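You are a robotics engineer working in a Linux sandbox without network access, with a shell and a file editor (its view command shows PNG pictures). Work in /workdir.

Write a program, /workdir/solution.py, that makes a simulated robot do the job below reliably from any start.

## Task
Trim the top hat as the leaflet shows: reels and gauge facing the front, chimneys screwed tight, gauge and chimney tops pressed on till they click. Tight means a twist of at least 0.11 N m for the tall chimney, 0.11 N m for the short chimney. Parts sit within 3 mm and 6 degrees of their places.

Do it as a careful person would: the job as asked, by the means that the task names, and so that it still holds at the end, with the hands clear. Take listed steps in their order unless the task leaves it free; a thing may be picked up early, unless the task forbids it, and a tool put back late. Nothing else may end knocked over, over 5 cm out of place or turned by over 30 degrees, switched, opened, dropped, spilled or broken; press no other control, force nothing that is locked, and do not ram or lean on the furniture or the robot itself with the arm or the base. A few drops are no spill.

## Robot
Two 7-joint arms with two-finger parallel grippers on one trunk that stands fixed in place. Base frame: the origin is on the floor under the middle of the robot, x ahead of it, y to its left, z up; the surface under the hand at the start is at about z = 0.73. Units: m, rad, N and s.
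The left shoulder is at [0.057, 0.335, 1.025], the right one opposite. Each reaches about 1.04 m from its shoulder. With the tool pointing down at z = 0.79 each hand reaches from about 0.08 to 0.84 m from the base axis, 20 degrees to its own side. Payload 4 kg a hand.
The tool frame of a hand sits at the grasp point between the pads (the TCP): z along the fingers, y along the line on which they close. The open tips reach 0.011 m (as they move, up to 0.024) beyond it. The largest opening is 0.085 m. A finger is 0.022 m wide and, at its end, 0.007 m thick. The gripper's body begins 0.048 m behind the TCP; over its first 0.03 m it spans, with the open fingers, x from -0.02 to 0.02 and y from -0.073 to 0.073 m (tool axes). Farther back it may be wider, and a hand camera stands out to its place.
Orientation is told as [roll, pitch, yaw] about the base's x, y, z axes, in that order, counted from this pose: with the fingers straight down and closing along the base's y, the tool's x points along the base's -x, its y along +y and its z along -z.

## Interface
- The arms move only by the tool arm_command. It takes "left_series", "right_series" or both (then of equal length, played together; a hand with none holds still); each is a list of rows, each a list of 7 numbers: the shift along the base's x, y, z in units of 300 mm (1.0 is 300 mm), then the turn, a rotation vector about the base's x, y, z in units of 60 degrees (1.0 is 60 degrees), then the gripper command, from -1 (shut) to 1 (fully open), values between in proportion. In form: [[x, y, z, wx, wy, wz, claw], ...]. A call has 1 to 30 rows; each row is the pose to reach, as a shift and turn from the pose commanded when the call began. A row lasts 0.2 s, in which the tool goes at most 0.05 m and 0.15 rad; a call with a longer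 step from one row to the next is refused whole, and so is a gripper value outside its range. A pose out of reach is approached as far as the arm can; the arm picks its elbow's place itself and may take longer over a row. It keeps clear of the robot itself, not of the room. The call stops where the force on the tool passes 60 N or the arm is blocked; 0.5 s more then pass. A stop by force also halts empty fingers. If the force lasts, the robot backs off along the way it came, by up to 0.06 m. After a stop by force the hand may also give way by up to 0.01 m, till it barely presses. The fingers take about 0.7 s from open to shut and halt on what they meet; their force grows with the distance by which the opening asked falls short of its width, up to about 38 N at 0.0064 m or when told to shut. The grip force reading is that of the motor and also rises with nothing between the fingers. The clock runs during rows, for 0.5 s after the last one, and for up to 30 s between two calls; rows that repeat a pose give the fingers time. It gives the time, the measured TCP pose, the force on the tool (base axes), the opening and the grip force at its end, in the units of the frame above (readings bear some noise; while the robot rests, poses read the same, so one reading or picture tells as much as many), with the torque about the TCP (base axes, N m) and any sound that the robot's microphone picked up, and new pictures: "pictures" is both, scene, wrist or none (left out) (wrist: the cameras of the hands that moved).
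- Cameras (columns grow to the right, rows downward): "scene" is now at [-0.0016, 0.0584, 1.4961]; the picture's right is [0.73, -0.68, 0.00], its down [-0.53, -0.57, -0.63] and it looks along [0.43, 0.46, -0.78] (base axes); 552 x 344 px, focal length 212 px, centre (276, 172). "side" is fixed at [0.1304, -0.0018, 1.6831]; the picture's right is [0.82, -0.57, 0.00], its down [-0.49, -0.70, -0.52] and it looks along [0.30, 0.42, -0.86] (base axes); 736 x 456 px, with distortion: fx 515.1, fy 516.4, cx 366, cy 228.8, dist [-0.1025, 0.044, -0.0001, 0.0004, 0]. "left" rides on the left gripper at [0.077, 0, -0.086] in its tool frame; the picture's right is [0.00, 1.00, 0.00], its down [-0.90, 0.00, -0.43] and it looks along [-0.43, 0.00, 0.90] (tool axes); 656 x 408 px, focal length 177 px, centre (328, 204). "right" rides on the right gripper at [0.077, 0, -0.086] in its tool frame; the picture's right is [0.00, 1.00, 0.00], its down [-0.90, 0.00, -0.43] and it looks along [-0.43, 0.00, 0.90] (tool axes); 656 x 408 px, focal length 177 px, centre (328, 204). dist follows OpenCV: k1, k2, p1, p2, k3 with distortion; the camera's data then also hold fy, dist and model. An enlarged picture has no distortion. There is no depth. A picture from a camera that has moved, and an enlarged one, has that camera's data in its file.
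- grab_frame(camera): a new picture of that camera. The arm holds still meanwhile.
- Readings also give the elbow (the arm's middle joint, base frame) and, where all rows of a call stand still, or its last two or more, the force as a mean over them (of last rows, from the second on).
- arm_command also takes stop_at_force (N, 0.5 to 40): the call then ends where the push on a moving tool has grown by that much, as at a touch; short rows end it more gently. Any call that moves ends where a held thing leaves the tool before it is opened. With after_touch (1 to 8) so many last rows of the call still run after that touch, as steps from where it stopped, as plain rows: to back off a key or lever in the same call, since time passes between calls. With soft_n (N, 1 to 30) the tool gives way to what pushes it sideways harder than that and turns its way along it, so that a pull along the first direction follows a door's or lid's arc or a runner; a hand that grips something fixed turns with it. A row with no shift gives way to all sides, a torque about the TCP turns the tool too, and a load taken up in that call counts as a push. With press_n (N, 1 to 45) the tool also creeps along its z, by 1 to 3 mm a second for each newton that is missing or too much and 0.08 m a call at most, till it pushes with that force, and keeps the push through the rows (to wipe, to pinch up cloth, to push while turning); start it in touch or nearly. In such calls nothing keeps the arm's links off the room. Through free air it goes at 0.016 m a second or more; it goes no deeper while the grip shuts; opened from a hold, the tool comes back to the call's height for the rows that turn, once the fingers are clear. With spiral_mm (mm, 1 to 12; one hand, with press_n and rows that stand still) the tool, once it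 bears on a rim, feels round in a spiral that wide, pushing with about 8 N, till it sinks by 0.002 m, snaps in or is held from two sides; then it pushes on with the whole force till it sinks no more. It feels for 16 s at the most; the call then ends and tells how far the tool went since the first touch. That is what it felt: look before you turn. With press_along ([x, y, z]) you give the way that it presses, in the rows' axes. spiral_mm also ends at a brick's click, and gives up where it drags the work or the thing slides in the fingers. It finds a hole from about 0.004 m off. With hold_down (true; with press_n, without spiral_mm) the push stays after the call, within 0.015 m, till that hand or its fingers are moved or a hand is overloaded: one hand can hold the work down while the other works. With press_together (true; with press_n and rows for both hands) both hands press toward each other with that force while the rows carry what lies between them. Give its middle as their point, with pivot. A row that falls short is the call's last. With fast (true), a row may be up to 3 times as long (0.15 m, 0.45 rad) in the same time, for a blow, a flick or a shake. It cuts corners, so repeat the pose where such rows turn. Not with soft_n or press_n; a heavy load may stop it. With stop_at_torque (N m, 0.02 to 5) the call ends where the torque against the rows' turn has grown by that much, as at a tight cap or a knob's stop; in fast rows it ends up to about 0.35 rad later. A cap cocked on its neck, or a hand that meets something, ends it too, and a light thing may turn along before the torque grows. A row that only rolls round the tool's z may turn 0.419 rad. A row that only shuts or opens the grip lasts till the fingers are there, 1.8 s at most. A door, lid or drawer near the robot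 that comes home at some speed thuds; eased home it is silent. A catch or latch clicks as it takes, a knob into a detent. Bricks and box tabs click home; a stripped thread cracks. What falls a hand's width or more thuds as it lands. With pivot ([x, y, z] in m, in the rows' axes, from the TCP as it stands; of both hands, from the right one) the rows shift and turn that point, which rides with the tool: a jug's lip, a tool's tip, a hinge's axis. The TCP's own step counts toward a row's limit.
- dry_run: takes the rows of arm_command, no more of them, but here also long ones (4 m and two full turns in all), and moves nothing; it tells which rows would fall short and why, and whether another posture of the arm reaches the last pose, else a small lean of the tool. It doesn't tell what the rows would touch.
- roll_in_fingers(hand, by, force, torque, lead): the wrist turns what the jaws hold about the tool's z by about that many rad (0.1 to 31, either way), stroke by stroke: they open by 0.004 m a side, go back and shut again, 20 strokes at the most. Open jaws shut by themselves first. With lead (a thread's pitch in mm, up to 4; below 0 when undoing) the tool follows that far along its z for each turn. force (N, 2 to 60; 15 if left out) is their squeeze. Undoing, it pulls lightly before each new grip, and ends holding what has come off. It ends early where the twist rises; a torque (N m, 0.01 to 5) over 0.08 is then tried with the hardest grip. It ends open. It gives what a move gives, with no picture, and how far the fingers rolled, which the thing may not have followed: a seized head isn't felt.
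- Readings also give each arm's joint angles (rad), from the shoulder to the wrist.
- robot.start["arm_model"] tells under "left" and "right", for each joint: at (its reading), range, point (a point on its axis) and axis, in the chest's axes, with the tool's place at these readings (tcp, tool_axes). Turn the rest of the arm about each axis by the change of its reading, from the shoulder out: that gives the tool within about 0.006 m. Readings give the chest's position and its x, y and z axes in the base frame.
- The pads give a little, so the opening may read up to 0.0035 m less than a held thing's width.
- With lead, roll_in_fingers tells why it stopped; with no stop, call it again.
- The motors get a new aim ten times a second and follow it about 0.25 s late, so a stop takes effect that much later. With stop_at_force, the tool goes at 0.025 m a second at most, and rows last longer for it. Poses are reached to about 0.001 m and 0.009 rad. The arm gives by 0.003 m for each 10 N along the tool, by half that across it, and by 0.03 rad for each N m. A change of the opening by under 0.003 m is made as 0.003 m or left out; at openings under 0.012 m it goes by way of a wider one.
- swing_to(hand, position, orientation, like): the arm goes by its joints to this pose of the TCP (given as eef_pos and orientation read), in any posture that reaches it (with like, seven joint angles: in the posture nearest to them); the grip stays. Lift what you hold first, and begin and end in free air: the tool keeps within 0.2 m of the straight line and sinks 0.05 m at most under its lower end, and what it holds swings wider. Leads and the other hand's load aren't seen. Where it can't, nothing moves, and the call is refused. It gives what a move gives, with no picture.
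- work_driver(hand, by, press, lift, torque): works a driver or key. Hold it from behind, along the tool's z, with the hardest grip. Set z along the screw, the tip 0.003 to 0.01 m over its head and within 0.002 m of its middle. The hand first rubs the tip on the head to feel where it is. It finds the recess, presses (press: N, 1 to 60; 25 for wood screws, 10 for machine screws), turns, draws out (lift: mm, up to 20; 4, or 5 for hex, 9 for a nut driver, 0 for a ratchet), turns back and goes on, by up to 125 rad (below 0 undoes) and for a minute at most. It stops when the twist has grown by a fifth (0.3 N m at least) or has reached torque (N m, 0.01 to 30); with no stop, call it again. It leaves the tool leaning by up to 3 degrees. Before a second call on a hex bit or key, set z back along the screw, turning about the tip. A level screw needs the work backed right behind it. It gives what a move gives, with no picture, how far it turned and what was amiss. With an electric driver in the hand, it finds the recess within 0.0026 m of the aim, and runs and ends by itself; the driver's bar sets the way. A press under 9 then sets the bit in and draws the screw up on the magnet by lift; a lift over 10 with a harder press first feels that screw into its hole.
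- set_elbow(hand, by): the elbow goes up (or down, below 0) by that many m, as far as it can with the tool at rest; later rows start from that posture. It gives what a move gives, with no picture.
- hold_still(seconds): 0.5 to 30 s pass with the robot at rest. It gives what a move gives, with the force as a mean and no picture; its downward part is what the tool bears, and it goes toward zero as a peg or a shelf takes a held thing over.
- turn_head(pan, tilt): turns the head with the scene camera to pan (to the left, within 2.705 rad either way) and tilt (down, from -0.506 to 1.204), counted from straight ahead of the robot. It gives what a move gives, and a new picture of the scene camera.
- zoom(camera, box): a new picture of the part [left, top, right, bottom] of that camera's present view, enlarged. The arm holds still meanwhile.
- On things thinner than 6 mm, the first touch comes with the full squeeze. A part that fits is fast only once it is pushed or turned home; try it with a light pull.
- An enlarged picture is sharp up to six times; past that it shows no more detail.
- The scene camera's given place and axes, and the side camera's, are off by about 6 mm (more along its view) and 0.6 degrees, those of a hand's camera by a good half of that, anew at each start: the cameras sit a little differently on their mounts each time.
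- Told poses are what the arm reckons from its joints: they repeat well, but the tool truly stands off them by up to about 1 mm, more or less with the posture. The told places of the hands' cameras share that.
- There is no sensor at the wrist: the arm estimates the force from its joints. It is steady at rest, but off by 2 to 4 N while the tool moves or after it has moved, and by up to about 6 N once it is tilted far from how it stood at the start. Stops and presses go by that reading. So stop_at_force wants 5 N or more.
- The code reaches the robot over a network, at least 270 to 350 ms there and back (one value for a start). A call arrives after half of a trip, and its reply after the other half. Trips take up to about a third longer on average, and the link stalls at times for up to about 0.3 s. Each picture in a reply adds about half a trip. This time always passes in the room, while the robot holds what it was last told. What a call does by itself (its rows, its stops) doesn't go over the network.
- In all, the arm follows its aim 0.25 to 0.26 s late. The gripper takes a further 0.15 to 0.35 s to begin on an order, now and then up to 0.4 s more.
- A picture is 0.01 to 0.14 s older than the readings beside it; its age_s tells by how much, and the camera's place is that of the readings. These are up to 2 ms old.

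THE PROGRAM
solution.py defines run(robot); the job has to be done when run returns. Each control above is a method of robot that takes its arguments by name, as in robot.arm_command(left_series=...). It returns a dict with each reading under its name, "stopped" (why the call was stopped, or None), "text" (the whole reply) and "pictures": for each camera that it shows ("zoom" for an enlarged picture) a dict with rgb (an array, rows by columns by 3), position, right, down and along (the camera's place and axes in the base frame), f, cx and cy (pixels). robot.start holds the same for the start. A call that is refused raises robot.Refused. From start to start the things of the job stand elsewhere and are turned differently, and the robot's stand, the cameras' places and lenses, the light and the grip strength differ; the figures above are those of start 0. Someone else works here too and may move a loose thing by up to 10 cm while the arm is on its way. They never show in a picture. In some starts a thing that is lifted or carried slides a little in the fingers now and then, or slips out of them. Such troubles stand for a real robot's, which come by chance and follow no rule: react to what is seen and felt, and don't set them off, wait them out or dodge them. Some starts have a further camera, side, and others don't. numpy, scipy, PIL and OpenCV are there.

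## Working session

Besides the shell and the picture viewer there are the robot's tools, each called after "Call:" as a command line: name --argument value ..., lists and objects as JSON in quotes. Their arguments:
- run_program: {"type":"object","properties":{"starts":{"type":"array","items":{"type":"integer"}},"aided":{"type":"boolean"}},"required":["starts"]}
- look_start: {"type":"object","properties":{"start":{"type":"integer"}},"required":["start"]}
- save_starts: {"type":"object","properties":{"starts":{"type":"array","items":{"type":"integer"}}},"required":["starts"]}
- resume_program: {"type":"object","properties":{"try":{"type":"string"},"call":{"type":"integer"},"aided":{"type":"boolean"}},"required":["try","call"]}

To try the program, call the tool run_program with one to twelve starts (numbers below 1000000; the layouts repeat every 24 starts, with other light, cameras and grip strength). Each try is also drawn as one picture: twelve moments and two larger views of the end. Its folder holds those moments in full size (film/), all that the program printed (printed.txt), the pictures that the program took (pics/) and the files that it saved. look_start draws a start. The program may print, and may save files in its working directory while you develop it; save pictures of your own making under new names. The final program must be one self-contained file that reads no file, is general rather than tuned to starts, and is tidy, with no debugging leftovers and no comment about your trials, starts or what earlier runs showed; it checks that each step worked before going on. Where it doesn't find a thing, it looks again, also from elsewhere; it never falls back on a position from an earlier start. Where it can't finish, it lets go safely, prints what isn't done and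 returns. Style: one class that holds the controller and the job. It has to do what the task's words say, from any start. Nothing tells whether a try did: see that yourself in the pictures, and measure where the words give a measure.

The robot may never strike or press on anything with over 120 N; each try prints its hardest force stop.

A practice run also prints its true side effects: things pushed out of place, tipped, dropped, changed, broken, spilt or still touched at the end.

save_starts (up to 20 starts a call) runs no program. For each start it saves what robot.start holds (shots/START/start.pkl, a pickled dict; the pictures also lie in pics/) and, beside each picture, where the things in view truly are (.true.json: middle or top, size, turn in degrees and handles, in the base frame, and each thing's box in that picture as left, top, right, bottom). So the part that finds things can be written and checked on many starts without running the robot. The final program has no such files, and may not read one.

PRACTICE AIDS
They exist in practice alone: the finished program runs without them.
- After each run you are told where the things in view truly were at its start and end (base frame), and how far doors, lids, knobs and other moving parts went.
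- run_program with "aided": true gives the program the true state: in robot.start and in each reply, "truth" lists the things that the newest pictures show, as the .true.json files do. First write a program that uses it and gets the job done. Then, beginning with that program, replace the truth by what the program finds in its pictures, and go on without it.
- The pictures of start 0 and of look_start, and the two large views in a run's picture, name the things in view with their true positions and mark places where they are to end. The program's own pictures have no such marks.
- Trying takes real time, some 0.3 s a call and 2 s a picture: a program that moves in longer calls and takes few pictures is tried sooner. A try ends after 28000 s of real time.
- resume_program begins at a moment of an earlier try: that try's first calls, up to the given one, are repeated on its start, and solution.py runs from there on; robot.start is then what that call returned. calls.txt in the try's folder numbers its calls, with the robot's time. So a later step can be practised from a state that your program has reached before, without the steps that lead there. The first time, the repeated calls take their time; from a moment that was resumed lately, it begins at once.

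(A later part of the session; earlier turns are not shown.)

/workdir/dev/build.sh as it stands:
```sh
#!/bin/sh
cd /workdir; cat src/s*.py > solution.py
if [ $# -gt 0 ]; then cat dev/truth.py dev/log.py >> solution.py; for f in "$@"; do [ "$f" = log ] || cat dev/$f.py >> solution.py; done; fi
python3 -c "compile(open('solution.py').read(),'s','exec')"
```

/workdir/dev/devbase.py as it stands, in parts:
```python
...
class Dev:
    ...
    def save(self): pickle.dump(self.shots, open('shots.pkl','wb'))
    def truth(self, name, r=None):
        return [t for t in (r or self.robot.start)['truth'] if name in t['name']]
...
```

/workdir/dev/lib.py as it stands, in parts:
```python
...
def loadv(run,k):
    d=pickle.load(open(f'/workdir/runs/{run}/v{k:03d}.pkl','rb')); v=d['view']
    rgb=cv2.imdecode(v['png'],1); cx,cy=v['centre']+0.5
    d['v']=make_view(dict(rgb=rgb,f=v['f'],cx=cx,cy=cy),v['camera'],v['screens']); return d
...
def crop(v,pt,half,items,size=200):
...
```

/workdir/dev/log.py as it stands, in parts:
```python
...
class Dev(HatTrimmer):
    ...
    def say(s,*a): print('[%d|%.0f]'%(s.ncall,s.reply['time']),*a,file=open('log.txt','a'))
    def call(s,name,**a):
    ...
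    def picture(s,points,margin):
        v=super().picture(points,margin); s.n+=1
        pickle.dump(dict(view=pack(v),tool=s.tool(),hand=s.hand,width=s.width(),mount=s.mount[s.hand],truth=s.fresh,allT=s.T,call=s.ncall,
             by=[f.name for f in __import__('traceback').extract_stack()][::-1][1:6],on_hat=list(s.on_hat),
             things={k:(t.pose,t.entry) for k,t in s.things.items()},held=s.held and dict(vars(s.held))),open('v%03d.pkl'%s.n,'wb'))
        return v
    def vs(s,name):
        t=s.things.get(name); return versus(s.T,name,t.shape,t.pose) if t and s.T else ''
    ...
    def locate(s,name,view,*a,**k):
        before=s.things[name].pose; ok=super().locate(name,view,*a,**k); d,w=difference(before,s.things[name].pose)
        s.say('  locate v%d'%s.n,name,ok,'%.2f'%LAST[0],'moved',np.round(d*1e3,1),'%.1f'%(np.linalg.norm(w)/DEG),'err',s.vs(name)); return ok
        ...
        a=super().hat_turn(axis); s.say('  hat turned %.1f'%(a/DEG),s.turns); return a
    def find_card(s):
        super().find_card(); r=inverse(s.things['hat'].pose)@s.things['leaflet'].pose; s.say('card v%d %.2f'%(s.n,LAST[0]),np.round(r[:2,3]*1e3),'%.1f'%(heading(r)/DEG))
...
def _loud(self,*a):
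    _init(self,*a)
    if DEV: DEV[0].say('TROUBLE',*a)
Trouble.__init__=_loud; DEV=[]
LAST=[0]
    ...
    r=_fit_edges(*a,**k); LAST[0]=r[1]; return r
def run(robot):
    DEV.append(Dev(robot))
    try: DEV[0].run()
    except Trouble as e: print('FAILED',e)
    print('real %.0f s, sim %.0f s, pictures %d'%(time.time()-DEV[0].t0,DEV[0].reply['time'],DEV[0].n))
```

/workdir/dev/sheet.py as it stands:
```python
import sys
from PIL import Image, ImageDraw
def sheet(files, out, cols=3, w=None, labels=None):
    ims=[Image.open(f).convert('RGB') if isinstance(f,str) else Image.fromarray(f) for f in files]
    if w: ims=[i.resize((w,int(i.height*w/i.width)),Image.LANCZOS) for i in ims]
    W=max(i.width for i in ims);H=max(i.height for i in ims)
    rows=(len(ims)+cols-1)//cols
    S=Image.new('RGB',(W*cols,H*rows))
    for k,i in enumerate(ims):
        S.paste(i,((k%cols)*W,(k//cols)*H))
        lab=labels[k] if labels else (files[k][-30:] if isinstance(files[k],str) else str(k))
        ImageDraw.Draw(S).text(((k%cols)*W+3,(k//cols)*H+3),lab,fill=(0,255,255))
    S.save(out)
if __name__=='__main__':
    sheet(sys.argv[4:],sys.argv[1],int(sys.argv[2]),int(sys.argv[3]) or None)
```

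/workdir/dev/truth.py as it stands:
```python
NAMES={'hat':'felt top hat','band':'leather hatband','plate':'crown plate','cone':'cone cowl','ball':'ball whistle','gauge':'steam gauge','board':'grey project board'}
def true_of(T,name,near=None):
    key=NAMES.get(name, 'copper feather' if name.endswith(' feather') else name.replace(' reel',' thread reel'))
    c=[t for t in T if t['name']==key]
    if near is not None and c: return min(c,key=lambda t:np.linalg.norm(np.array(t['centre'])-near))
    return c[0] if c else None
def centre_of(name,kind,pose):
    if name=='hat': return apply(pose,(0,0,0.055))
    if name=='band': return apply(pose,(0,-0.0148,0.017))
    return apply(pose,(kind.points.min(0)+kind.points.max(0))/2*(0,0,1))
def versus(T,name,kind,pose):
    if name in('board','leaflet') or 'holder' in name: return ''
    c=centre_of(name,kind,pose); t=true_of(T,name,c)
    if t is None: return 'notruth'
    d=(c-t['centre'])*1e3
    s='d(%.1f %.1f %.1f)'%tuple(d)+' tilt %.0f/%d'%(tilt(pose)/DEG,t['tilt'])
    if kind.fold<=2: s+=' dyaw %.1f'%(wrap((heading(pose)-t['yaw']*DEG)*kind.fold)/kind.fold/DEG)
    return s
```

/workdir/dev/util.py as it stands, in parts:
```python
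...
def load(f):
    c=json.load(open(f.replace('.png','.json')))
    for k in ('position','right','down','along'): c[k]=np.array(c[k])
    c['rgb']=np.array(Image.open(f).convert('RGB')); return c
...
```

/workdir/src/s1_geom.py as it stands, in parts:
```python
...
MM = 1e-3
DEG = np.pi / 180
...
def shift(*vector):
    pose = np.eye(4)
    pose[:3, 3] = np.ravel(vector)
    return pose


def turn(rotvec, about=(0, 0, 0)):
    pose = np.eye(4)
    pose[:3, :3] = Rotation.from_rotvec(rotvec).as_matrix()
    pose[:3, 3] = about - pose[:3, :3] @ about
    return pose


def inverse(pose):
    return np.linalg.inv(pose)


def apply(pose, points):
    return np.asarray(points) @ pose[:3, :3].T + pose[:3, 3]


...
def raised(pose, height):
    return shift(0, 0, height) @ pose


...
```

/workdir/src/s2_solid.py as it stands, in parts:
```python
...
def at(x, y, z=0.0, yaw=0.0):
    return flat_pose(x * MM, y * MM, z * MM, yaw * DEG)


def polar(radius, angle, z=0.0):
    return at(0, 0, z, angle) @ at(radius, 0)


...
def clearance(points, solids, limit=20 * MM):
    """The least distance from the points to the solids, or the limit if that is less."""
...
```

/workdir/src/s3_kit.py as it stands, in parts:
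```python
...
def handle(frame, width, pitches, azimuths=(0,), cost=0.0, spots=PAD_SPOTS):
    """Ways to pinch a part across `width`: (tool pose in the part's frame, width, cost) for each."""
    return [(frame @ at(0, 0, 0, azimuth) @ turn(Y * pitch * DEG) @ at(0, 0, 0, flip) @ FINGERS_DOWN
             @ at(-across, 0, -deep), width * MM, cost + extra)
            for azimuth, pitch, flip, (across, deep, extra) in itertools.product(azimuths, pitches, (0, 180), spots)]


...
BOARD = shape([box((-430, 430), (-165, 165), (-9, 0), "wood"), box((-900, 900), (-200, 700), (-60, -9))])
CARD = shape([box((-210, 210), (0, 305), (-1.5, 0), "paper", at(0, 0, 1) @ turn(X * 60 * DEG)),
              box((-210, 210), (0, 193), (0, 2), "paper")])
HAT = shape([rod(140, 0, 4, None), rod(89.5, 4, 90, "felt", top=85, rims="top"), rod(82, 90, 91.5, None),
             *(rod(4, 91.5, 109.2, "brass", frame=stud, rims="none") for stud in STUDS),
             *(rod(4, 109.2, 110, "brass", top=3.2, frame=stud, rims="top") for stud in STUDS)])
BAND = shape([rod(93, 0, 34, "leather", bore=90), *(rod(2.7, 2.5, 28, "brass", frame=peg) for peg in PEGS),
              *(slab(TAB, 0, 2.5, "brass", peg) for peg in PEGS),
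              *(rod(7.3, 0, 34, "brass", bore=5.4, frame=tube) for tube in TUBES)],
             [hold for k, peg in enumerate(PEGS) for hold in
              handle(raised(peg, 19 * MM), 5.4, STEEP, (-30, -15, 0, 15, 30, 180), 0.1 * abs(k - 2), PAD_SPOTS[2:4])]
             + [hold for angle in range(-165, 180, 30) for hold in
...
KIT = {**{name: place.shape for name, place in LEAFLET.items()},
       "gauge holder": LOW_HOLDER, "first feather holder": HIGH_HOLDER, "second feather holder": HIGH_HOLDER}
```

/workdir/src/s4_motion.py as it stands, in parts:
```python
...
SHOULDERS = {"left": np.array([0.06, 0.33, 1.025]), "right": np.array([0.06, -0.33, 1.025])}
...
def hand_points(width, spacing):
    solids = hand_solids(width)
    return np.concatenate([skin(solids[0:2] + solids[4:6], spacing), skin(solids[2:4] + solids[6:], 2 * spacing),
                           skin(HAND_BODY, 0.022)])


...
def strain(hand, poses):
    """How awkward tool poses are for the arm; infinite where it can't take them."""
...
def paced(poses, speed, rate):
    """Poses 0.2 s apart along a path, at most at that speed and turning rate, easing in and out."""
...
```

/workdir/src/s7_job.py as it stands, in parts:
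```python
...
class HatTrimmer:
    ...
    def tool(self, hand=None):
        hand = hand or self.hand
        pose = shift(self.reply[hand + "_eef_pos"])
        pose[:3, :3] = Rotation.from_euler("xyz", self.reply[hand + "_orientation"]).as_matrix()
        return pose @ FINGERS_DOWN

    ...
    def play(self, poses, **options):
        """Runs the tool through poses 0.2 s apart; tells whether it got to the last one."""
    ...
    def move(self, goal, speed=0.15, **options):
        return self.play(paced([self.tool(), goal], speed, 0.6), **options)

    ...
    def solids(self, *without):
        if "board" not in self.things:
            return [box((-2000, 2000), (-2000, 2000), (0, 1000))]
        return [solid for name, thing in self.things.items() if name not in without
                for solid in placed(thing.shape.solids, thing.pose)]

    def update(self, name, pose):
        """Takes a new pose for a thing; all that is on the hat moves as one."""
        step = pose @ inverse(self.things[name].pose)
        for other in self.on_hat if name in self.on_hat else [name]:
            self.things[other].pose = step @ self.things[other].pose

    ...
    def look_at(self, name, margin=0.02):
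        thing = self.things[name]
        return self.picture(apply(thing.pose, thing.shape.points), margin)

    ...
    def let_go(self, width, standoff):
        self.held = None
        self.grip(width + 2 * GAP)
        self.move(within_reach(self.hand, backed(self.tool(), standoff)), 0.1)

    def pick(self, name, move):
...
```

```bash
cd /workdir; for n in 0 6; do echo == $n; head -48 runs/023_start$n/log.txt | cut -c1-220; done
```

```text
== 0
[1|8] swing right [-1.85  0.48 -1.85  1.68  0.46  1.6   0.05] psi 43
[2|17] swing left [-1.84  0.48 -1.85  1.68  0.46  1.61  0.04] psi 43
[4|21] hat d(3.5 5.1 0.0) tilt 0/0 dyaw -0.5
[10|33] calibrated left ['left'] [ 3.8  2.  -8.1] [-0.03  0.28 -0.04] d(0.4 -0.1 -0.0) tilt 0/0 dyaw -0.4
[12|36] card v5 0.97 [  2. 186.] -0.8
[13|41] swing left [-1.85  0.48 -1.85  1.68  0.46  1.6   0.04] psi 43
[29|58] round 6 17 left
[33|98] close 18 19 [ -18. -187.   -0.] ['band', 'ball']
[37|107] round 20 21 left
[37|107]   ok plae 0.78 shoy 0.69 rigr 0.58 lefr 0.59 cone 0.73 gaue 0.61 blul 0.71 purl 0.76 redl 0.70 taly 0.72 yell 0.74 grel 0.70 ball 0.69 band 0.72 missing []
[37|107] TROUBLE too many tries
[37|107] PLAN band left lean 0/0 w 5.4  0.0s
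[40|119]   locate v22 band True 0.68 moved [ 0.9 -2.2  0. ] 0.0 err d(1.1 -1.2 0.0) tilt 0/0 dyaw 0.1
[42|125]     arm_command stopped: None F [0.2 0.6 0.9] 
[43|127]   grip 5.6
[46|134]   inhand v23 0.08 moved [0. 0. 0.] [0. 0. 0.] err d(12.1 -49.0 7.6) tilt 1/6 dyaw -30.1
[47|134]   locate v24 hat True 0.62 moved [-1.5 -0.4 -0. ] 0.4 err d(-1.1 -0.5 -0.0) tilt 0/0 dyaw -0.8
[49|140]     arm_command stopped: stopped in row 4 (left hand): the force on the tool changed by as much as was asked; the commanded pose now lies on the row's line, as far along as the tool got F [-0.1 -0.1 -1.3] 
[52|142]   inhand v25 0.09 moved [0. 0. 0.] [0. 0. 0.] err d(12.6 -49.9 -1.1) tilt 0/2 dyaw -31.7
[53|142]   locate v26 hat True 0.56 moved [-0.4  1.7  0. ] 0.7 err d(-1.6 1.2 -0.0) tilt 0/0 dyaw -1.5
[55|148]     arm_command stopped: stopped in row 5 (left hand): the force on the tool changed by as much as was asked; the commanded pose now lies on the row's line, as far along as the tool got F [-0.4  0.7 -1.5] 
[58|152]     arm_command stopped: stopped in row 5 (left hand): the force on the tool changed by as much as was asked; the commanded pose now lies on the row's line, as far along as the tool got F [-0.2  0.5 -0.8] 
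[61|157]     arm_command stopped: stopped in row 5 (left hand): the force on the tool changed by as much as was asked; the commanded pose now lies on the row's line, as far along as the tool got F [-0.7  0.6 -1.9] 
[64|161]     arm_command stopped: stopped in row 5 (left hand): the force on the tool changed by as much as was asked; the commanded pose now lies on the row's line, as far along as the tool got F [-0.7 -0.1 -0.4] 
[67|164]   inhand v27 0.09 moved [0. 0. 0.] [0. 0. 0.] err d(12.6 -51.9 -6.4) tilt 0/5 dyaw -31.6
[68|164]   locate v28 hat True 0.72 moved [ 1.3 -1.4  0. ] 1.4 err d(-0.3 -0.2 -0.0) tilt 0/0 dyaw -0.1
[70|170]     arm_command stopped: stopped in row 6 (left hand): the force on the tool changed by as much as was asked; the commanded pose now lies on the row's line, as far along as the tool got F [0.5 0.1 0.8] 
[73|174]     arm_command stopped: stopped in row 6 (left hand): the force on the tool changed by as much as was asked; the commanded pose now lies on the row's line, as far along as the tool got F [-0.2 -0.8  0.2] 
[76|178]     arm_command stopped: stopped in row 5 (left hand): the force on the tool changed by as much as was asked; the commanded pose now lies on the row's line, as far along as the tool got F [ 1.1  0.3 -1.2] 
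[77|180] TROUBLE the band won't go onto its place
[79|183]   inhand v29 0.10 moved [0. 0. 0.] [0. 0. 0.] err d(23.9 -63.7 -8.2) tilt 0/8 dyaw -40.3
[81|188]     arm_command stopped: None F [0.  0.  3.5] 
[81|188]   put: above goal [ 0.1 -0.2  0. ]
[83|192] PLAN band left lean 0/0 w 5.4  0.0s
[85|194]   locate v30 band False 0.12 moved [0. 0. 0.] 0.0 err d(20.9 -61.7 0.0) tilt 0/0 dyaw -39.4
[85|194] TROUBLE the band isn't where it was
[91|204] round 31 33 left
[91|204]   ok band 0.69 missing []
[91|204] PLAN band left lean 0/0 w 5.4  0.1s
[93|212]   locate v34 band True 0.69 moved [-0.  -0.8  0. ] 0.1 err d(-0.1 -0.5 0.0) tilt 0/0 dyaw 0.4
[95|218]     arm_command stopped: None F [-0.6  0.7  0.6] 
[96|219]   grip 5.6
[99|225]   inhand v35 0.13 moved [0. 0. 0.] [0. 0. 0.] err d(76.9 -97.8 6.6) tilt 1/10 dyaw -79.3
[100|225]   locate v36 hat True 0.54 moved [ 0.6 -3.2  0. ] 0.8 err d(-0.7 -0.3 -0.0) tilt 0/0 dyaw 0.7
[102|232]     arm_command stopped: stopped in row 15 (left hand): the force on the tool changed by as much as was asked; the commanded pose now lies on the row's line, as far along as the tool got F [-3.4 -0.1  3.3] 
[105|236]   inhand v37 0.15 moved [0. 0. 0.] [0. 0. 0.] err d(118.3 -94.1 18.1) tilt 0/42 dyaw -108.3
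[106|236]   locate v38 hat True 0.76 moved [0.6 0.3 0. ] 0.6 err d(-1.1 -0.0 -0.0) tilt 0/0 dyaw 0.1
[108|242]     arm_command stopped: stopped in row 8 (left hand): the force on the tool changed by as much as was asked; the commanded pose now lies on the row's line, as far along as the tool got F [ 0.7 -0.1 -0.6] 
== 6
[1|8] swing right [-1.84  0.48 -1.85  1.67  0.46  1.6   0.04] psi 43
[2|16] swing left [-1.84  0.48 -1.85  1.68  0.46  1.6   0.04] psi 44
[4|20] hat d(2.8 -2.3 0.1) tilt 0/0 dyaw 1.5
[10|32] calibrated left ['left'] [-1.6  1.4  2.6] [-0.09 -0.03 -0.01] d(-0.4 0.1 0.1) tilt 0/0 dyaw 0.4
[12|35] card v5 0.90 [  9. 170.] -0.3
[13|40] swing left [-1.85  0.48 -1.85  1.68  0.45  1.6   0.05] psi 43
[29|57] round 6 17 left
[33|95] close 18 19 [ 351. -188.    0.] ['band', 'cone']
[37|108] round 20 21 left
[37|108]   ok plae 0.80 rigr 0.62 shoy 0.68 lefr 0.58 blul 0.65 gaue 0.58 taly 0.75 purl 0.75 redl 0.75 grel 0.72 yell 0.72 ball 0.76 cone 0.69 band 0.70 missing []
[37|108] TROUBLE too many tries
[37|108] PLAN band left lean 0/0 w 5.4  0.0s
[39|115]   locate v22 band True 0.73 moved [ 1.2 -0.6  0. ] 0.1 err d(-0.5 0.7 0.0) tilt 0/0 dyaw 0.3
[41|121]     arm_command stopped: None F [ 0.2 -0.4 -0.2] 
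[42|122]   grip 5.6
[46|131]   inhand v23 0.12 moved [0. 0. 0.] [0. 0. 0.] err d(44.1 -84.6 9.8) tilt 0/7 dyaw -57.8
[47|131]   locate v24 hat True 0.66 moved [ 1.3 -3.8  0. ] 0.1 err d(-1.2 -0.6 0.1) tilt 0/0 dyaw 0.5
[49|137]     arm_command stopped: stopped in row 4 (left hand): the force on the tool changed by as much as was asked; the commanded pose now lies on the row's line, as far along as the tool got F [ 0.3  1.2 -2. ] 
[52|139]   inhand v25 0.15 moved [0. 0. 0.] [0. 0. 0.] err d(47.6 -85.8 -0.9) tilt 0/1 dyaw -59.7
[53|139]   locate v26 hat True 0.67 moved [-0.3  0.3  0. ] 0.1 err d(-1.5 -0.2 0.1) tilt 0/0 dyaw 0.4
[55|145]     arm_command stopped: stopped in row 5 (left hand): the force on the tool changed by as much as was asked; the commanded pose now lies on the row's line, as far along as the tool got F [ 0.9 -0.8 -1.8] 
[58|150]     arm_command stopped: stopped in row 4 (left hand): the force on the tool changed by as much as was asked; the commanded pose now lies on the row's line, as far along as the tool got F [-0.1 -1.2 -0.5] 
[61|154]     arm_command stopped: stopped in row 6 (left hand): the force on the tool changed by as much as was asked; the commanded pose now lies on the row's line, as far along as the tool got F [ 0.5 -0.3 -0.4] 
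[64|158]     arm_command stopped: stopped in row 5 (left hand): the force on the tool changed by as much as was asked; the commanded pose now lies on the row's line, as far along as the tool got F [ 0.  -1.5 -3.1] 
[67|161]   inhand v27 0.12 moved [0. 0. 0.] [0. 0. 0.] err d(50.0 -86.7 -6.8) tilt 1/8 dyaw -60.8
[68|161]   locate v28 hat True 0.69 moved [ 0.7 -0.2  0. ] 0.3 err d(-0.8 -0.5 0.1) tilt 0/0 dyaw 0.1
[70|167]     arm_command stopped: stopped in row 6 (left hand): the force on the tool changed by as much as was asked; the commanded pose now lies on the row's line, as far along as the tool got F [ 0.4 -0.4  0.7] 
[73|171]     arm_command stopped: stopped in row 7 (left hand): the force on the tool changed by as much as was asked; the commanded pose now lies on the row's line, as far along as the tool got F [ 1.1 -0.9 -1.6] 
[76|176]     arm_command stopped: stopped in row 8 (left hand): the force on the tool changed by as much as was asked; the commanded pose now lies on the row's line, as far along as the tool got F [0.5 0.4 0.6] 
[77|177] TROUBLE the band won't go onto its place
[79|182]   inhand v29 0.09 moved [0. 0. 0.] [0. 0. 0.] err d(64.5 -90.6 -17.0) tilt 0/18 dyaw -65.7
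[81|187]     arm_command stopped: None F [ 0.2 -0.4  4.4] 
[81|187]   put: above goal [ 1.  -0.7 -0.5]
[83|191] PLAN band left lean 0/0 w 5.4  0.1s
[85|192]   locate v30 band False 0.10 moved [0. 0. 0.] 0.0 err d(59.6 -92.1 1.4) tilt 0/4 dyaw -67.6
[85|192] TROUBLE the band isn't where it was
[91|202] round 31 33 left
[106|223] round 34 45 left
[110|261] round 46 47 left
[118|273] round 48 53 left
[124|295] round 54 57 left
[126|315] swing left [-1.84  0.48 -1.84  1.67  0.45  1.6   0.05] psi 43
[134|322] round 58 63 left
[134|322] TROUBLE not seen anywhere: band
[134|322]   ok missing ['band']
[140|346] round 64 66 left
[156|370] round 67 78 left
[160|408] round 79 80 left
```

```bash
cd /workdir; sed -n 34,44p runs/023_start6/calls.txt | cut -c1-150; python3 - <<'E'
s=open('dev/log.py').read()
s=s[:s.index('def run(robot):')]
s=s.replace("""    def find_card(s):""","""    def save(s):
        d={k:v for k,v in vars(s).items() if k not in('robot','reply','things','mistakes','t0','lens')}
        d['things']={k:(t.pose,t.entry) for k,t in s.things.items()}; d['lens']={h:{k:v for k,v in l.items() if k!='truth'} for h,l in s.lens.items()}
        pickle.dump(d,open('state_%d.pkl'%s.ncall,'wb'))
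    def bring(s,name): s.save(); s.say('BRING',name); super().bring(name)
    def screw(s,name): s.save(); s.say('SCREW',name); super().screw(name)
    def slide_hat(s,pose,name): s.save(); s.say('SLIDE',name); super().slide_hat(pose,name); s.say('  hat',s.vs('hat'))
    def get_ready(s):
        if 'board' not in s.things: super().get_ready()
    def find_card(s):""")
s=s.replace("""    if DEV: DEV[0].say('TROUBLE',*a)
""","""    if DEV and a[0]!='too many tries':
        DEV[0].say('TROUBLE',*a); COUNT[0]+=1
        if COUNT[0]>PATIENCE: raise Quit(a[0])
class Quit(Exception): pass
COUNT=[0]; PATIENCE=1; RESUME=None
def restored(robot,path,cls=None):
    s=object.__new__(cls or Dev); d=pickle.load(open(path,'rb')); kinds={**KIT,'hat':HAT,'board':BOARD,'leaflet':CARD}
    vars(s).update(d); s.things={k:Record(shape=kinds[k],pose=p,entry=e) for k,(p,e) in d['things'].items()}
    s.robot,s.reply,s.mistakes,s.t0=robot,robot.start,[],time.time(); return s
""")
s+='''def run(robot):
    DEV.append(restored(robot,RESUME) if RESUME else Dev(robot))
    try: DEV[0].run()
    except (Trouble,Quit) as e: print('FAILED',e)
    print('real %.0f s, sim %.0f s, pictures %d'%(time.time()-DEV[0].t0,DEV[0].reply['time'],DEV[0].n))
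'''
open('dev/log.py','w').write(s)
E
cat > dev/mkstate.py <<'E'
exec(open('/workdir/dev/lib.py').read())
run,k,ncall=sys.argv[1],int(sys.argv[2]),int(sys.argv[3]); d=loadv(run,k); n=int(run.split('start')[1]); st=pickle.load(open(f'shots/{n}/start.pkl','rb'))
S=dict(lens={h:st['pictures'][h] for h in SHOULDERS},mount={'left':d['mount'],'right':d['mount']},opening={'left':.085,'right':.085},things=d['things'],on_hat=['hat'],calibrated=['left'],balked=[],hand='left',held=None,last_seen={},home=None,turns={},tight=[],T=d['allT'],n=k,ncall=ncall,fresh=[])
pickle.dump(S,open(f'runs/{run}/state_{ncall}.pkl','wb'))
E
python3 dev/mkstate.py 023_start6 22 37
cat > dev/x3.py <<'E'
def run(robot):
    s=restored(robot,'/workdir/runs/023_start6/state_37.pkl'); DEV.append(s)
    def tell(tag):
        s.look_at('band',0.03) if not s.held else s.picture(apply(s.tool()@s.held.pose,BAND.points),0.02)
        t=true_of(s.T,'band'); s.say(tag,versus(s.T,'band',BAND,s.tool()@s.held.pose),t['foot_top_z'],'w %.1f'%(s.width()*1e3))
    pair=polar(114*np.cos(13*DEG),-77)@at(0,0,0,0)
    for label,frame,width,pitch,deep in [('pair deep',raised(pair,19*MM),56.7,0,6),('pair lean',raised(pair,15*MM),56.7,30,10),('wall',polar(91.5,-90,26)@at(0,0,0,90),3,0,16)]:
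        holds=handle(frame,width,[pitch],(0,180),0,[(0,deep,0)]); p=s.things['band'].pose
        holds=[h for h in holds if (inverse(frame)@h[0])[0,2]<0.01] if label!='wall' else holds
        g,w,_=min(holds,key=lambda h:strain('left',p@h[0]))
        while not s.pick('band',Record(hand='left',grasp=g,width=w)): pass
        T0=raised(s.tool(),-0.012); tell(label+' lifted')
        s.move(raised(s.tool(),0.1)); tell('up')
        T1=s.tool(); s.move(shift(-0.05,-0.1,0)@turn(Z*0.8,T1[:3,3])@T1,0.2); tell('moved')
        s.call('hold_still',seconds=8); tell('8 s')
        s.move(T1,0.2); tell('back')
        s.move(T0,0.05,stop_at_force=10); s.let_go(w,0.06)
        s.locate('band',s.look_at('band'),0.025,15*DEG)
E
dev/build.sh x3
```

```text
34 105.8 s arm_command
35 106.1 s zoom
36 108.5 s arm_command
37 108.8 s zoom
38 114.9 s arm_command
39 115.2 s zoom
40 118.6 s arm_command
41 120.8 s arm_command
42 122.5 s arm_command
43 124.0 s arm_command
44 126.2 s set_elbow
```

Call:
resume_program --try "023_start6" --call 37 --aided true

```text
start 6: the program crashed; ended at 215 s after 50 calls; force stops 0; side effects: none; picture: runs/024_start6/film.png
truly, at the start (base frame, m): felt top hat middle [0.45, 0.5, 0.794], turned -90.0 degrees; leather hatband middle [0.431, 0.821, 0.756], turned -156.0 degrees; red thread reel middle [0.325, 0.23, 0.757], turned -90.0 degrees; yellow thread reel middle [0.325, 0.35, 0.757], turned -90.0 degrees; green thread reel middle [0.33, 0.17, 0.757], turned -90.0 degrees; blue thread reel middle [0.325, 0.29, 0.757], turned -90.0 degrees; purple thread reel middle [0.385, 0.195, 0.757], turned -90.0 degrees; copper feather middle [0.575, 0.245, 0.8], turned -90.0 degrees; copper feather middle [0.575, 0.185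, 0.8], turned -90.0 degrees; crown plate middle [0.476, 0.275, 0.748], turned -90.0 degrees; tall chimney middle [0.51, 0.175, 0.773], turned -90.0 degrees; cone cowl middle [0.265, 0.148, 0.744], turned -86.0 degrees; short chimney middle [0.445, 0.175, 0.762], turned -90.0 degrees; ball whistle middle [0.261, 0.235, 0.743], turned 4.0 degrees; steam gauge middle [0.57, 0.32, 0.769], turned -90.0 degrees; grey project board middle [0.45, 0.5, 0.746], turned -90.0 degrees
truly, at the end (base frame, m): felt top hat middle [0.45, 0.5, 0.794], turned -90.0 degrees; leather hatband middle [0.418, 0.777, 0.756], turned -127.0 degrees; red thread reel middle [0.325, 0.23, 0.757], turned -90.0 degrees; yellow thread reel middle [0.325, 0.35, 0.757], turned -90.0 degrees; green thread reel middle [0.33, 0.17, 0.757], turned -90.0 degrees; blue thread reel middle [0.325, 0.29, 0.757], turned -90.0 degrees; purple thread reel middle [0.385, 0.195, 0.757], turned -90.0 degrees; copper feather middle [0.575, 0.245, 0.8], turned -90.0 degrees; copper feather middle [0.575, 0.185, 0.8], turned -90.0 degrees; crown plate middle [0.476, 0.275, 0.748], turned -90.0 degrees; tall chimney middle [0.51, 0.175, 0.773], turned -90.0 degrees; cone cowl middle [0.265, 0.148, 0.744], turned -86.0 degrees; short chimney middle [0.445, 0.175, 0.762], turned -90.0 degrees; ball whistle middle [0.261, 0.235, 0.743], turned 4.0 degrees; steam gauge middle [0.57, 0.32, 0.769], turned -90.0 degrees; grey project board middle [0.45, 0.5, 0.746], turned -90.0 degrees
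Traceback (most recent call last):
  File "solution.py", line 1801, in run
    T1=s.tool(); s.move(shift(-0.05,-0.1,0)@turn(Z*0.8,T1[:3,3])@T1,0.2); tell('moved')
                 ~~~~~~^^^^^^^^^^^^^^^^^^^^^^^^^^^^^^^^^^^^^^^^^^^^^^^^^
  File "solution.py", line 929, in move
    return self.play(paced([self.tool(), goal], speed, 0.6), **options)
           ~~~~~~~~~^^^^^^^^^^^^^^^^^^^^^^^^^^^^^^^^^^^^^^^^^^^^^^^^^^^
  File "solution.py", line 923, in play
    self.lose_hold()
    ~~~~~~~~~~~~~~^^
  File "solution.py", line 939, in lose_hold
    raise Trouble(f"the {name} slipped out of the fingers")
<run_path>.Trouble: the band slipped out of the fingers
```

```bash
cd /workdir; cat runs/024*/log.txt | cut -c1-170
```

```text
[40|116]   locate v23 band True 0.64 moved [ 2.4 -2.5  0. ] 0.1 err d(0.7 -1.2 0.0) tilt 0/0 dyaw 0.4
[42|121]     arm_command stopped: None F [ 0.2 -0.8 -0.3] 
[43|123]   grip 56.4
[45|125] pair deep lifted d(1.3 -1.6 5.5) tilt 0/4 dyaw 0.3 [0.738, 0.787] w 56.4
[47|127] up d(1.3 -2.0 13.3) tilt 0/8 dyaw -0.7 [0.82, 0.889] w 56.4
[49|130] moved d(1.6 -0.9 16.8) tilt 0/10 dyaw -0.7 [0.813, 0.89] w 56.4
[51|139] 8 s d(2.1 -0.1 18.7) tilt 0/10 dyaw -0.8 [0.811, 0.89] w 56.4
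[53|142] back d(1.1 -1.5 18.2) tilt 0/11 dyaw -0.5 [0.808, 0.89] w 56.4
[54|148]     arm_command stopped: None F [-0.5  0.5  0.6] 
[57|151]   locate v29 band True 0.62 moved [-1.1 -0.9  0. ] 0.3 err d(0.7 -2.1 0.0) tilt 0/0 dyaw 0.1
[60|161]   locate v30 band True 0.70 moved [-0.8  1.7  0. ] 0.0 err d(-0.2 -0.4 0.0) tilt 0/0 dyaw 0.1
[62|166]     arm_command stopped: None F [ 1.4 -0.3  1.2] 
[63|168]   grip 56.4
[65|169] pair lean lifted d(-0.3 1.5 0.7) tilt 0/0 dyaw 0.0 [0.748, 0.782] w 56.4
[67|172] up d(-0.1 1.0 0.2) tilt 0/0 dyaw 0.1 [0.848, 0.882] w 56.4
[69|175] moved d(-1.8 -0.1 0.3) tilt 0/0 dyaw 0.0 [0.848, 0.883] w 56.4
[71|184] 8 s d(-1.1 0.5 0.3) tilt 0/0 dyaw -0.0 [0.848, 0.882] w 56.4
[73|187] back d(-1.0 1.1 0.1) tilt 0/0 dyaw 0.0 [0.847, 0.883] w 56.4
[74|193]     arm_command stopped: None F [-0.3 -0.4  3.2] 
[77|196]   locate v36 band True 0.73 moved [ 0.9 -1.1  0. ] 0.1 err d(-0.3 0.5 0.0) tilt 0/0 dyaw 0.1
[79|202]   locate v37 band True 0.63 moved [-1. -3. -0.] 0.1 err d(-1.3 -2.5 -0.0) tilt 0/0 dyaw 0.1
[81|207]     arm_command stopped: None F [-0.1  0.7  0.2] 
[82|208]   grip 4.1
[84|210] wall lifted d(0.5 -0.2 12.9) tilt 0/0 dyaw 1.0 [0.739, 0.773] w 4.4
[86|212] up d(1.9 -7.0 29.5) tilt 0/13 dyaw 1.0 [0.797, 0.881] w 4.4
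[87|215]     arm_command stopped: stopped in row 8 (left hand): the held thing left the tool; the commanded pose is now the measured one F [0.1 2.  1.5] 
[87|215] TROUBLE the band slipped out of the fingers
```

```bash
cd /workdir; cat > dev/x3.py <<'E'
def run(robot):
    s=restored(robot,'/workdir/runs/023_start6/state_37.pkl'); DEV.append(s)
    def tell(tag):
        s.picture(apply(s.tool()@s.held.pose,BAND.points),0.02)
        t=true_of(s.fresh,'band'); return t and '%s %d dz %.1f'%(tag,t['tilt'],(t['centre'][2]-centre_of('band',BAND,s.tool()@s.held.pose)[2])*1e3)
    pair=polar(114*np.cos(13*DEG),-77)
    for pitch,z,across,deep in [(0,15,0,12),(0,15,0,16),(0,15,6,10),(0,15,-6,10),(10,15,0,10),(10,15,0,14),(20,15,0,11),(20,15,0,15),(30,15,0,10),(30,15,0,13),(30,15,0,17),(40,15,0,13),(40,15,0,17),(50,15,0,14),(-10,15,0,11),(-20,15,0,12),(-30,15,0,13)]:
        frame=raised(pair,z*MM); holds=handle(frame,56.7,[pitch],(0,),0,[(across,deep,0)]); p=s.things['band'].pose
        g,w,_=min(holds,key=lambda h:strain('left',p@h[0]))
        room=clearance(apply(g,hand_points(60,2*MM)),BAND.solids[:1]+BAND.solids[6:])
        if not np.isfinite(strain('left',p@g)) or room<-2*MM: s.say('skip',pitch,room); continue
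        while not s.pick('band',Record(hand='left',grasp=g,width=w)): pass
        T0=raised(s.tool(),-0.012)
        s.play(paced([s.tool(),raised(T0,0.09)],0.2,0.6)+paced([raised(T0,0.09),raised(T0,0.05)],0.2,0.6)); a=tell('up')
        s.say('RESULT',pitch,z,across,deep,'axis',np.round((inverse(frame)@g)[:3,2],2),'x',np.round((inverse(frame)@g)[:3,0],2),'room %.1f'%(room*1e3),a,'F',np.round(s.reply['left_wrist_force'],1),'grip',s.reply['left_finger_force'])
        s.move(T0,0.05,stop_at_force=10); s.let_go(w,0.04)
E
dev/build.sh x3
```

```text
(no output)
```

Call:
resume_program --try "023_start6" --call 37 --aided true

```text
start 6: the program crashed; ended at 283 s after 97 calls; force stops 0; side effects: none; picture: runs/025_start6/film.png
truly, at the start (base frame, m): felt top hat middle [0.45, 0.5, 0.794], turned -90.0 degrees; leather hatband middle [0.431, 0.821, 0.756], turned -156.0 degrees; red thread reel middle [0.325, 0.23, 0.757], turned -90.0 degrees; yellow thread reel middle [0.325, 0.35, 0.757], turned -90.0 degrees; green thread reel middle [0.33, 0.17, 0.757], turned -90.0 degrees; blue thread reel middle [0.325, 0.29, 0.757], turned -90.0 degrees; purple thread reel middle [0.385, 0.195, 0.757], turned -90.0 degrees; copper feather middle [0.575, 0.245, 0.8], turned -90.0 degrees; copper feather middle [0.575, 0.185, 0.8], turned -90.0 degrees; crown plate middle [0.476, 0.275, 0.748], turned -90.0 degrees; tall chimney middle [0.51, 0.175, 0.773], turned -90.0 degrees; cone cowl middle [0.265, 0.148, 0.744], turned -86.0 degrees; short chimney middle [0.445, 0.175, 0.762], turned -90.0 degrees; ball whistle middle [0.261, 0.235, 0.743], turned 4.0 degrees; steam gauge middle [0.57, 0.32, 0.769], turned -90.0 degrees; grey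 project board middle [0.45, 0.5, 0.746], turned -90.0 degrees
truly, at the end (base frame, m): felt top hat middle [0.45, 0.5, 0.794], turned -90.0 degrees; leather hatband middle [0.421, 0.835, 0.756], turned -156.0 degrees; red thread reel middle [0.325, 0.23, 0.757], turned -90.0 degrees; yellow thread reel middle [0.325, 0.35, 0.757], turned -90.0 degrees; green thread reel middle [0.33, 0.17, 0.757], turned -90.0 degrees; blue thread reel middle [0.325, 0.29, 0.757], turned -90.0 degrees; purple thread reel middle [0.385, 0.195, 0.757], turned -90.0 degrees; copper feather middle [0.575, 0.245, 0.8], turned -90.0 degrees; copper feather middle [0.575, 0.185, 0.8], turned -90.0 degrees; crown plate middle [0.476, 0.275, 0.748], turned -90.0 degrees; tall chimney middle [0.51, 0.175, 0.773], turned -90.0 degrees; cone cowl middle [0.265, 0.148, 0.744], turned -86.0 degrees; short chimney middle [0.445, 0.175, 0.762], turned -90.0 degrees; ball whistle middle [0.261, 0.235, 0.743], turned 4.0 degrees; steam gauge middle [0.57, 0.32, 0.769], turned -90.0 degrees; grey project board middle [0.45, 0.5, 0.746], turned -90.0 degrees
Traceback (most recent call last):
  File "solution.py", line 1801, in run
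    s.play(paced([s.tool(),raised(T0,0.09)],0.2,0.6)+paced([raised(T0,0.09),raised(T0,0.05)],0.2,0.6)); a=tell('up')
    ~~~~~~^^^^^^^^^^^^^^^^^^^^^^^^^^^^^^^^^^^^^^^^^^^^^^^^^^^^^^^^^^^^^^^^^^^^^^^^^^^^^^^^^^^^^^^^^^^^
  File "solution.py", line 923, in play
    self.lose_hold()
    ~~~~~~~~~~~~~~^^
  File "solution.py", line 939, in lose_hold
    raise Trouble(f"the {name} slipped out of the fingers")
<run_path>.Trouble: the band slipped out of the fingers
```

```bash
cd /workdir; grep -E "RESULT|skip|TROU" runs/025*/log.txt | cut -c1-170
```

```text
[46|126] RESULT 0 15 0 12 axis [ 0.  0. -1.] x [ 1. -0.  0.] room 5.8 up 9 dz -14.1 F [ 0.3 -1.4 -0.3] grip 35.8
[58|151] RESULT 0 15 0 16 axis [ 0.  0. -1.] x [-1. -0.  0.] room 9.8 up 14 dz -23.1 F [ 0.6 -1.  -0.6] grip 35.3
[69|169] RESULT 0 15 6 10 axis [ 0.  0. -1.] x [-1. -0.  0.] room 3.8 up 8 dz -12.9 F [-0.1  0.7 -1.5] grip 35.6
[80|188] RESULT 0 15 -6 10 axis [ 0.  0. -1.] x [-1. -0.  0.] room 3.8 up 8 dz -13.2 F [-2.1 -1.5 -1. ] grip 35.7
[91|207] RESULT 10 15 0 10 axis [-0.17  0.   -0.98] x [-0.98  0.    0.17] room 2.3 up 0 dz -1.6 F [ 0.9 -0.2 -1.4] grip 35.8
[102|224] RESULT 10 15 0 14 axis [-0.17  0.   -0.98] x [-0.98  0.    0.17] room 6.2 up 6 dz -8.9 F [ 0.  -0.1 -2.6] grip 35.5
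[113|243] RESULT 20 15 0 11 axis [-0.34 -0.   -0.94] x [-0.94 -0.    0.34] room 1.5 up 0 dz -0.1 F [ 1.6 -0.3 -1.6] grip 35.5
[124|261] RESULT 20 15 0 15 axis [-0.34 -0.   -0.94] x [-0.94 -0.    0.34] room 5.3 up 3 dz -3.6 F [ 0.   0.3 -1. ] grip 35.9
[127|267] skip 30 -0.0005743914161762099
[127|267] skip 30 0.002023684795177108
[127|267] skip 30 0.005511327223674966
[127|267] skip 40 0.0010275270702951715
[127|267] skip 40 0.004091704842771082
[127|267] skip 50 0.0010227422397174322
[134|283] TROUBLE the band slipped out of the fingers
```

```bash
cd /workdir; cat > dev/c11.py <<'E'
exec(open('/workdir/dev/lib.py').read()); exec(open('/workdir/dev/truth.py').read())
ims=[];lab=[]
for f in sorted(glob.glob('runs/025_start6/v*.pkl')):
    d=loadv('025_start6',int(f[-7:-4]))
    if d['held']:
        v=d['v']; ims.append(crop(v,apply(d['tool'],(0,0,0.012)),0.05,[],400)); t=true_of(d['truth'],'band'); lab.append(f[-8:]+' tilt %s'%(t and t['tilt']))
sheet(ims[:8],'dev/a.png',4,None,lab)
E
OMP_NUM_THREADS=1 python3 dev/c11.py
```

```text
(no output)
```

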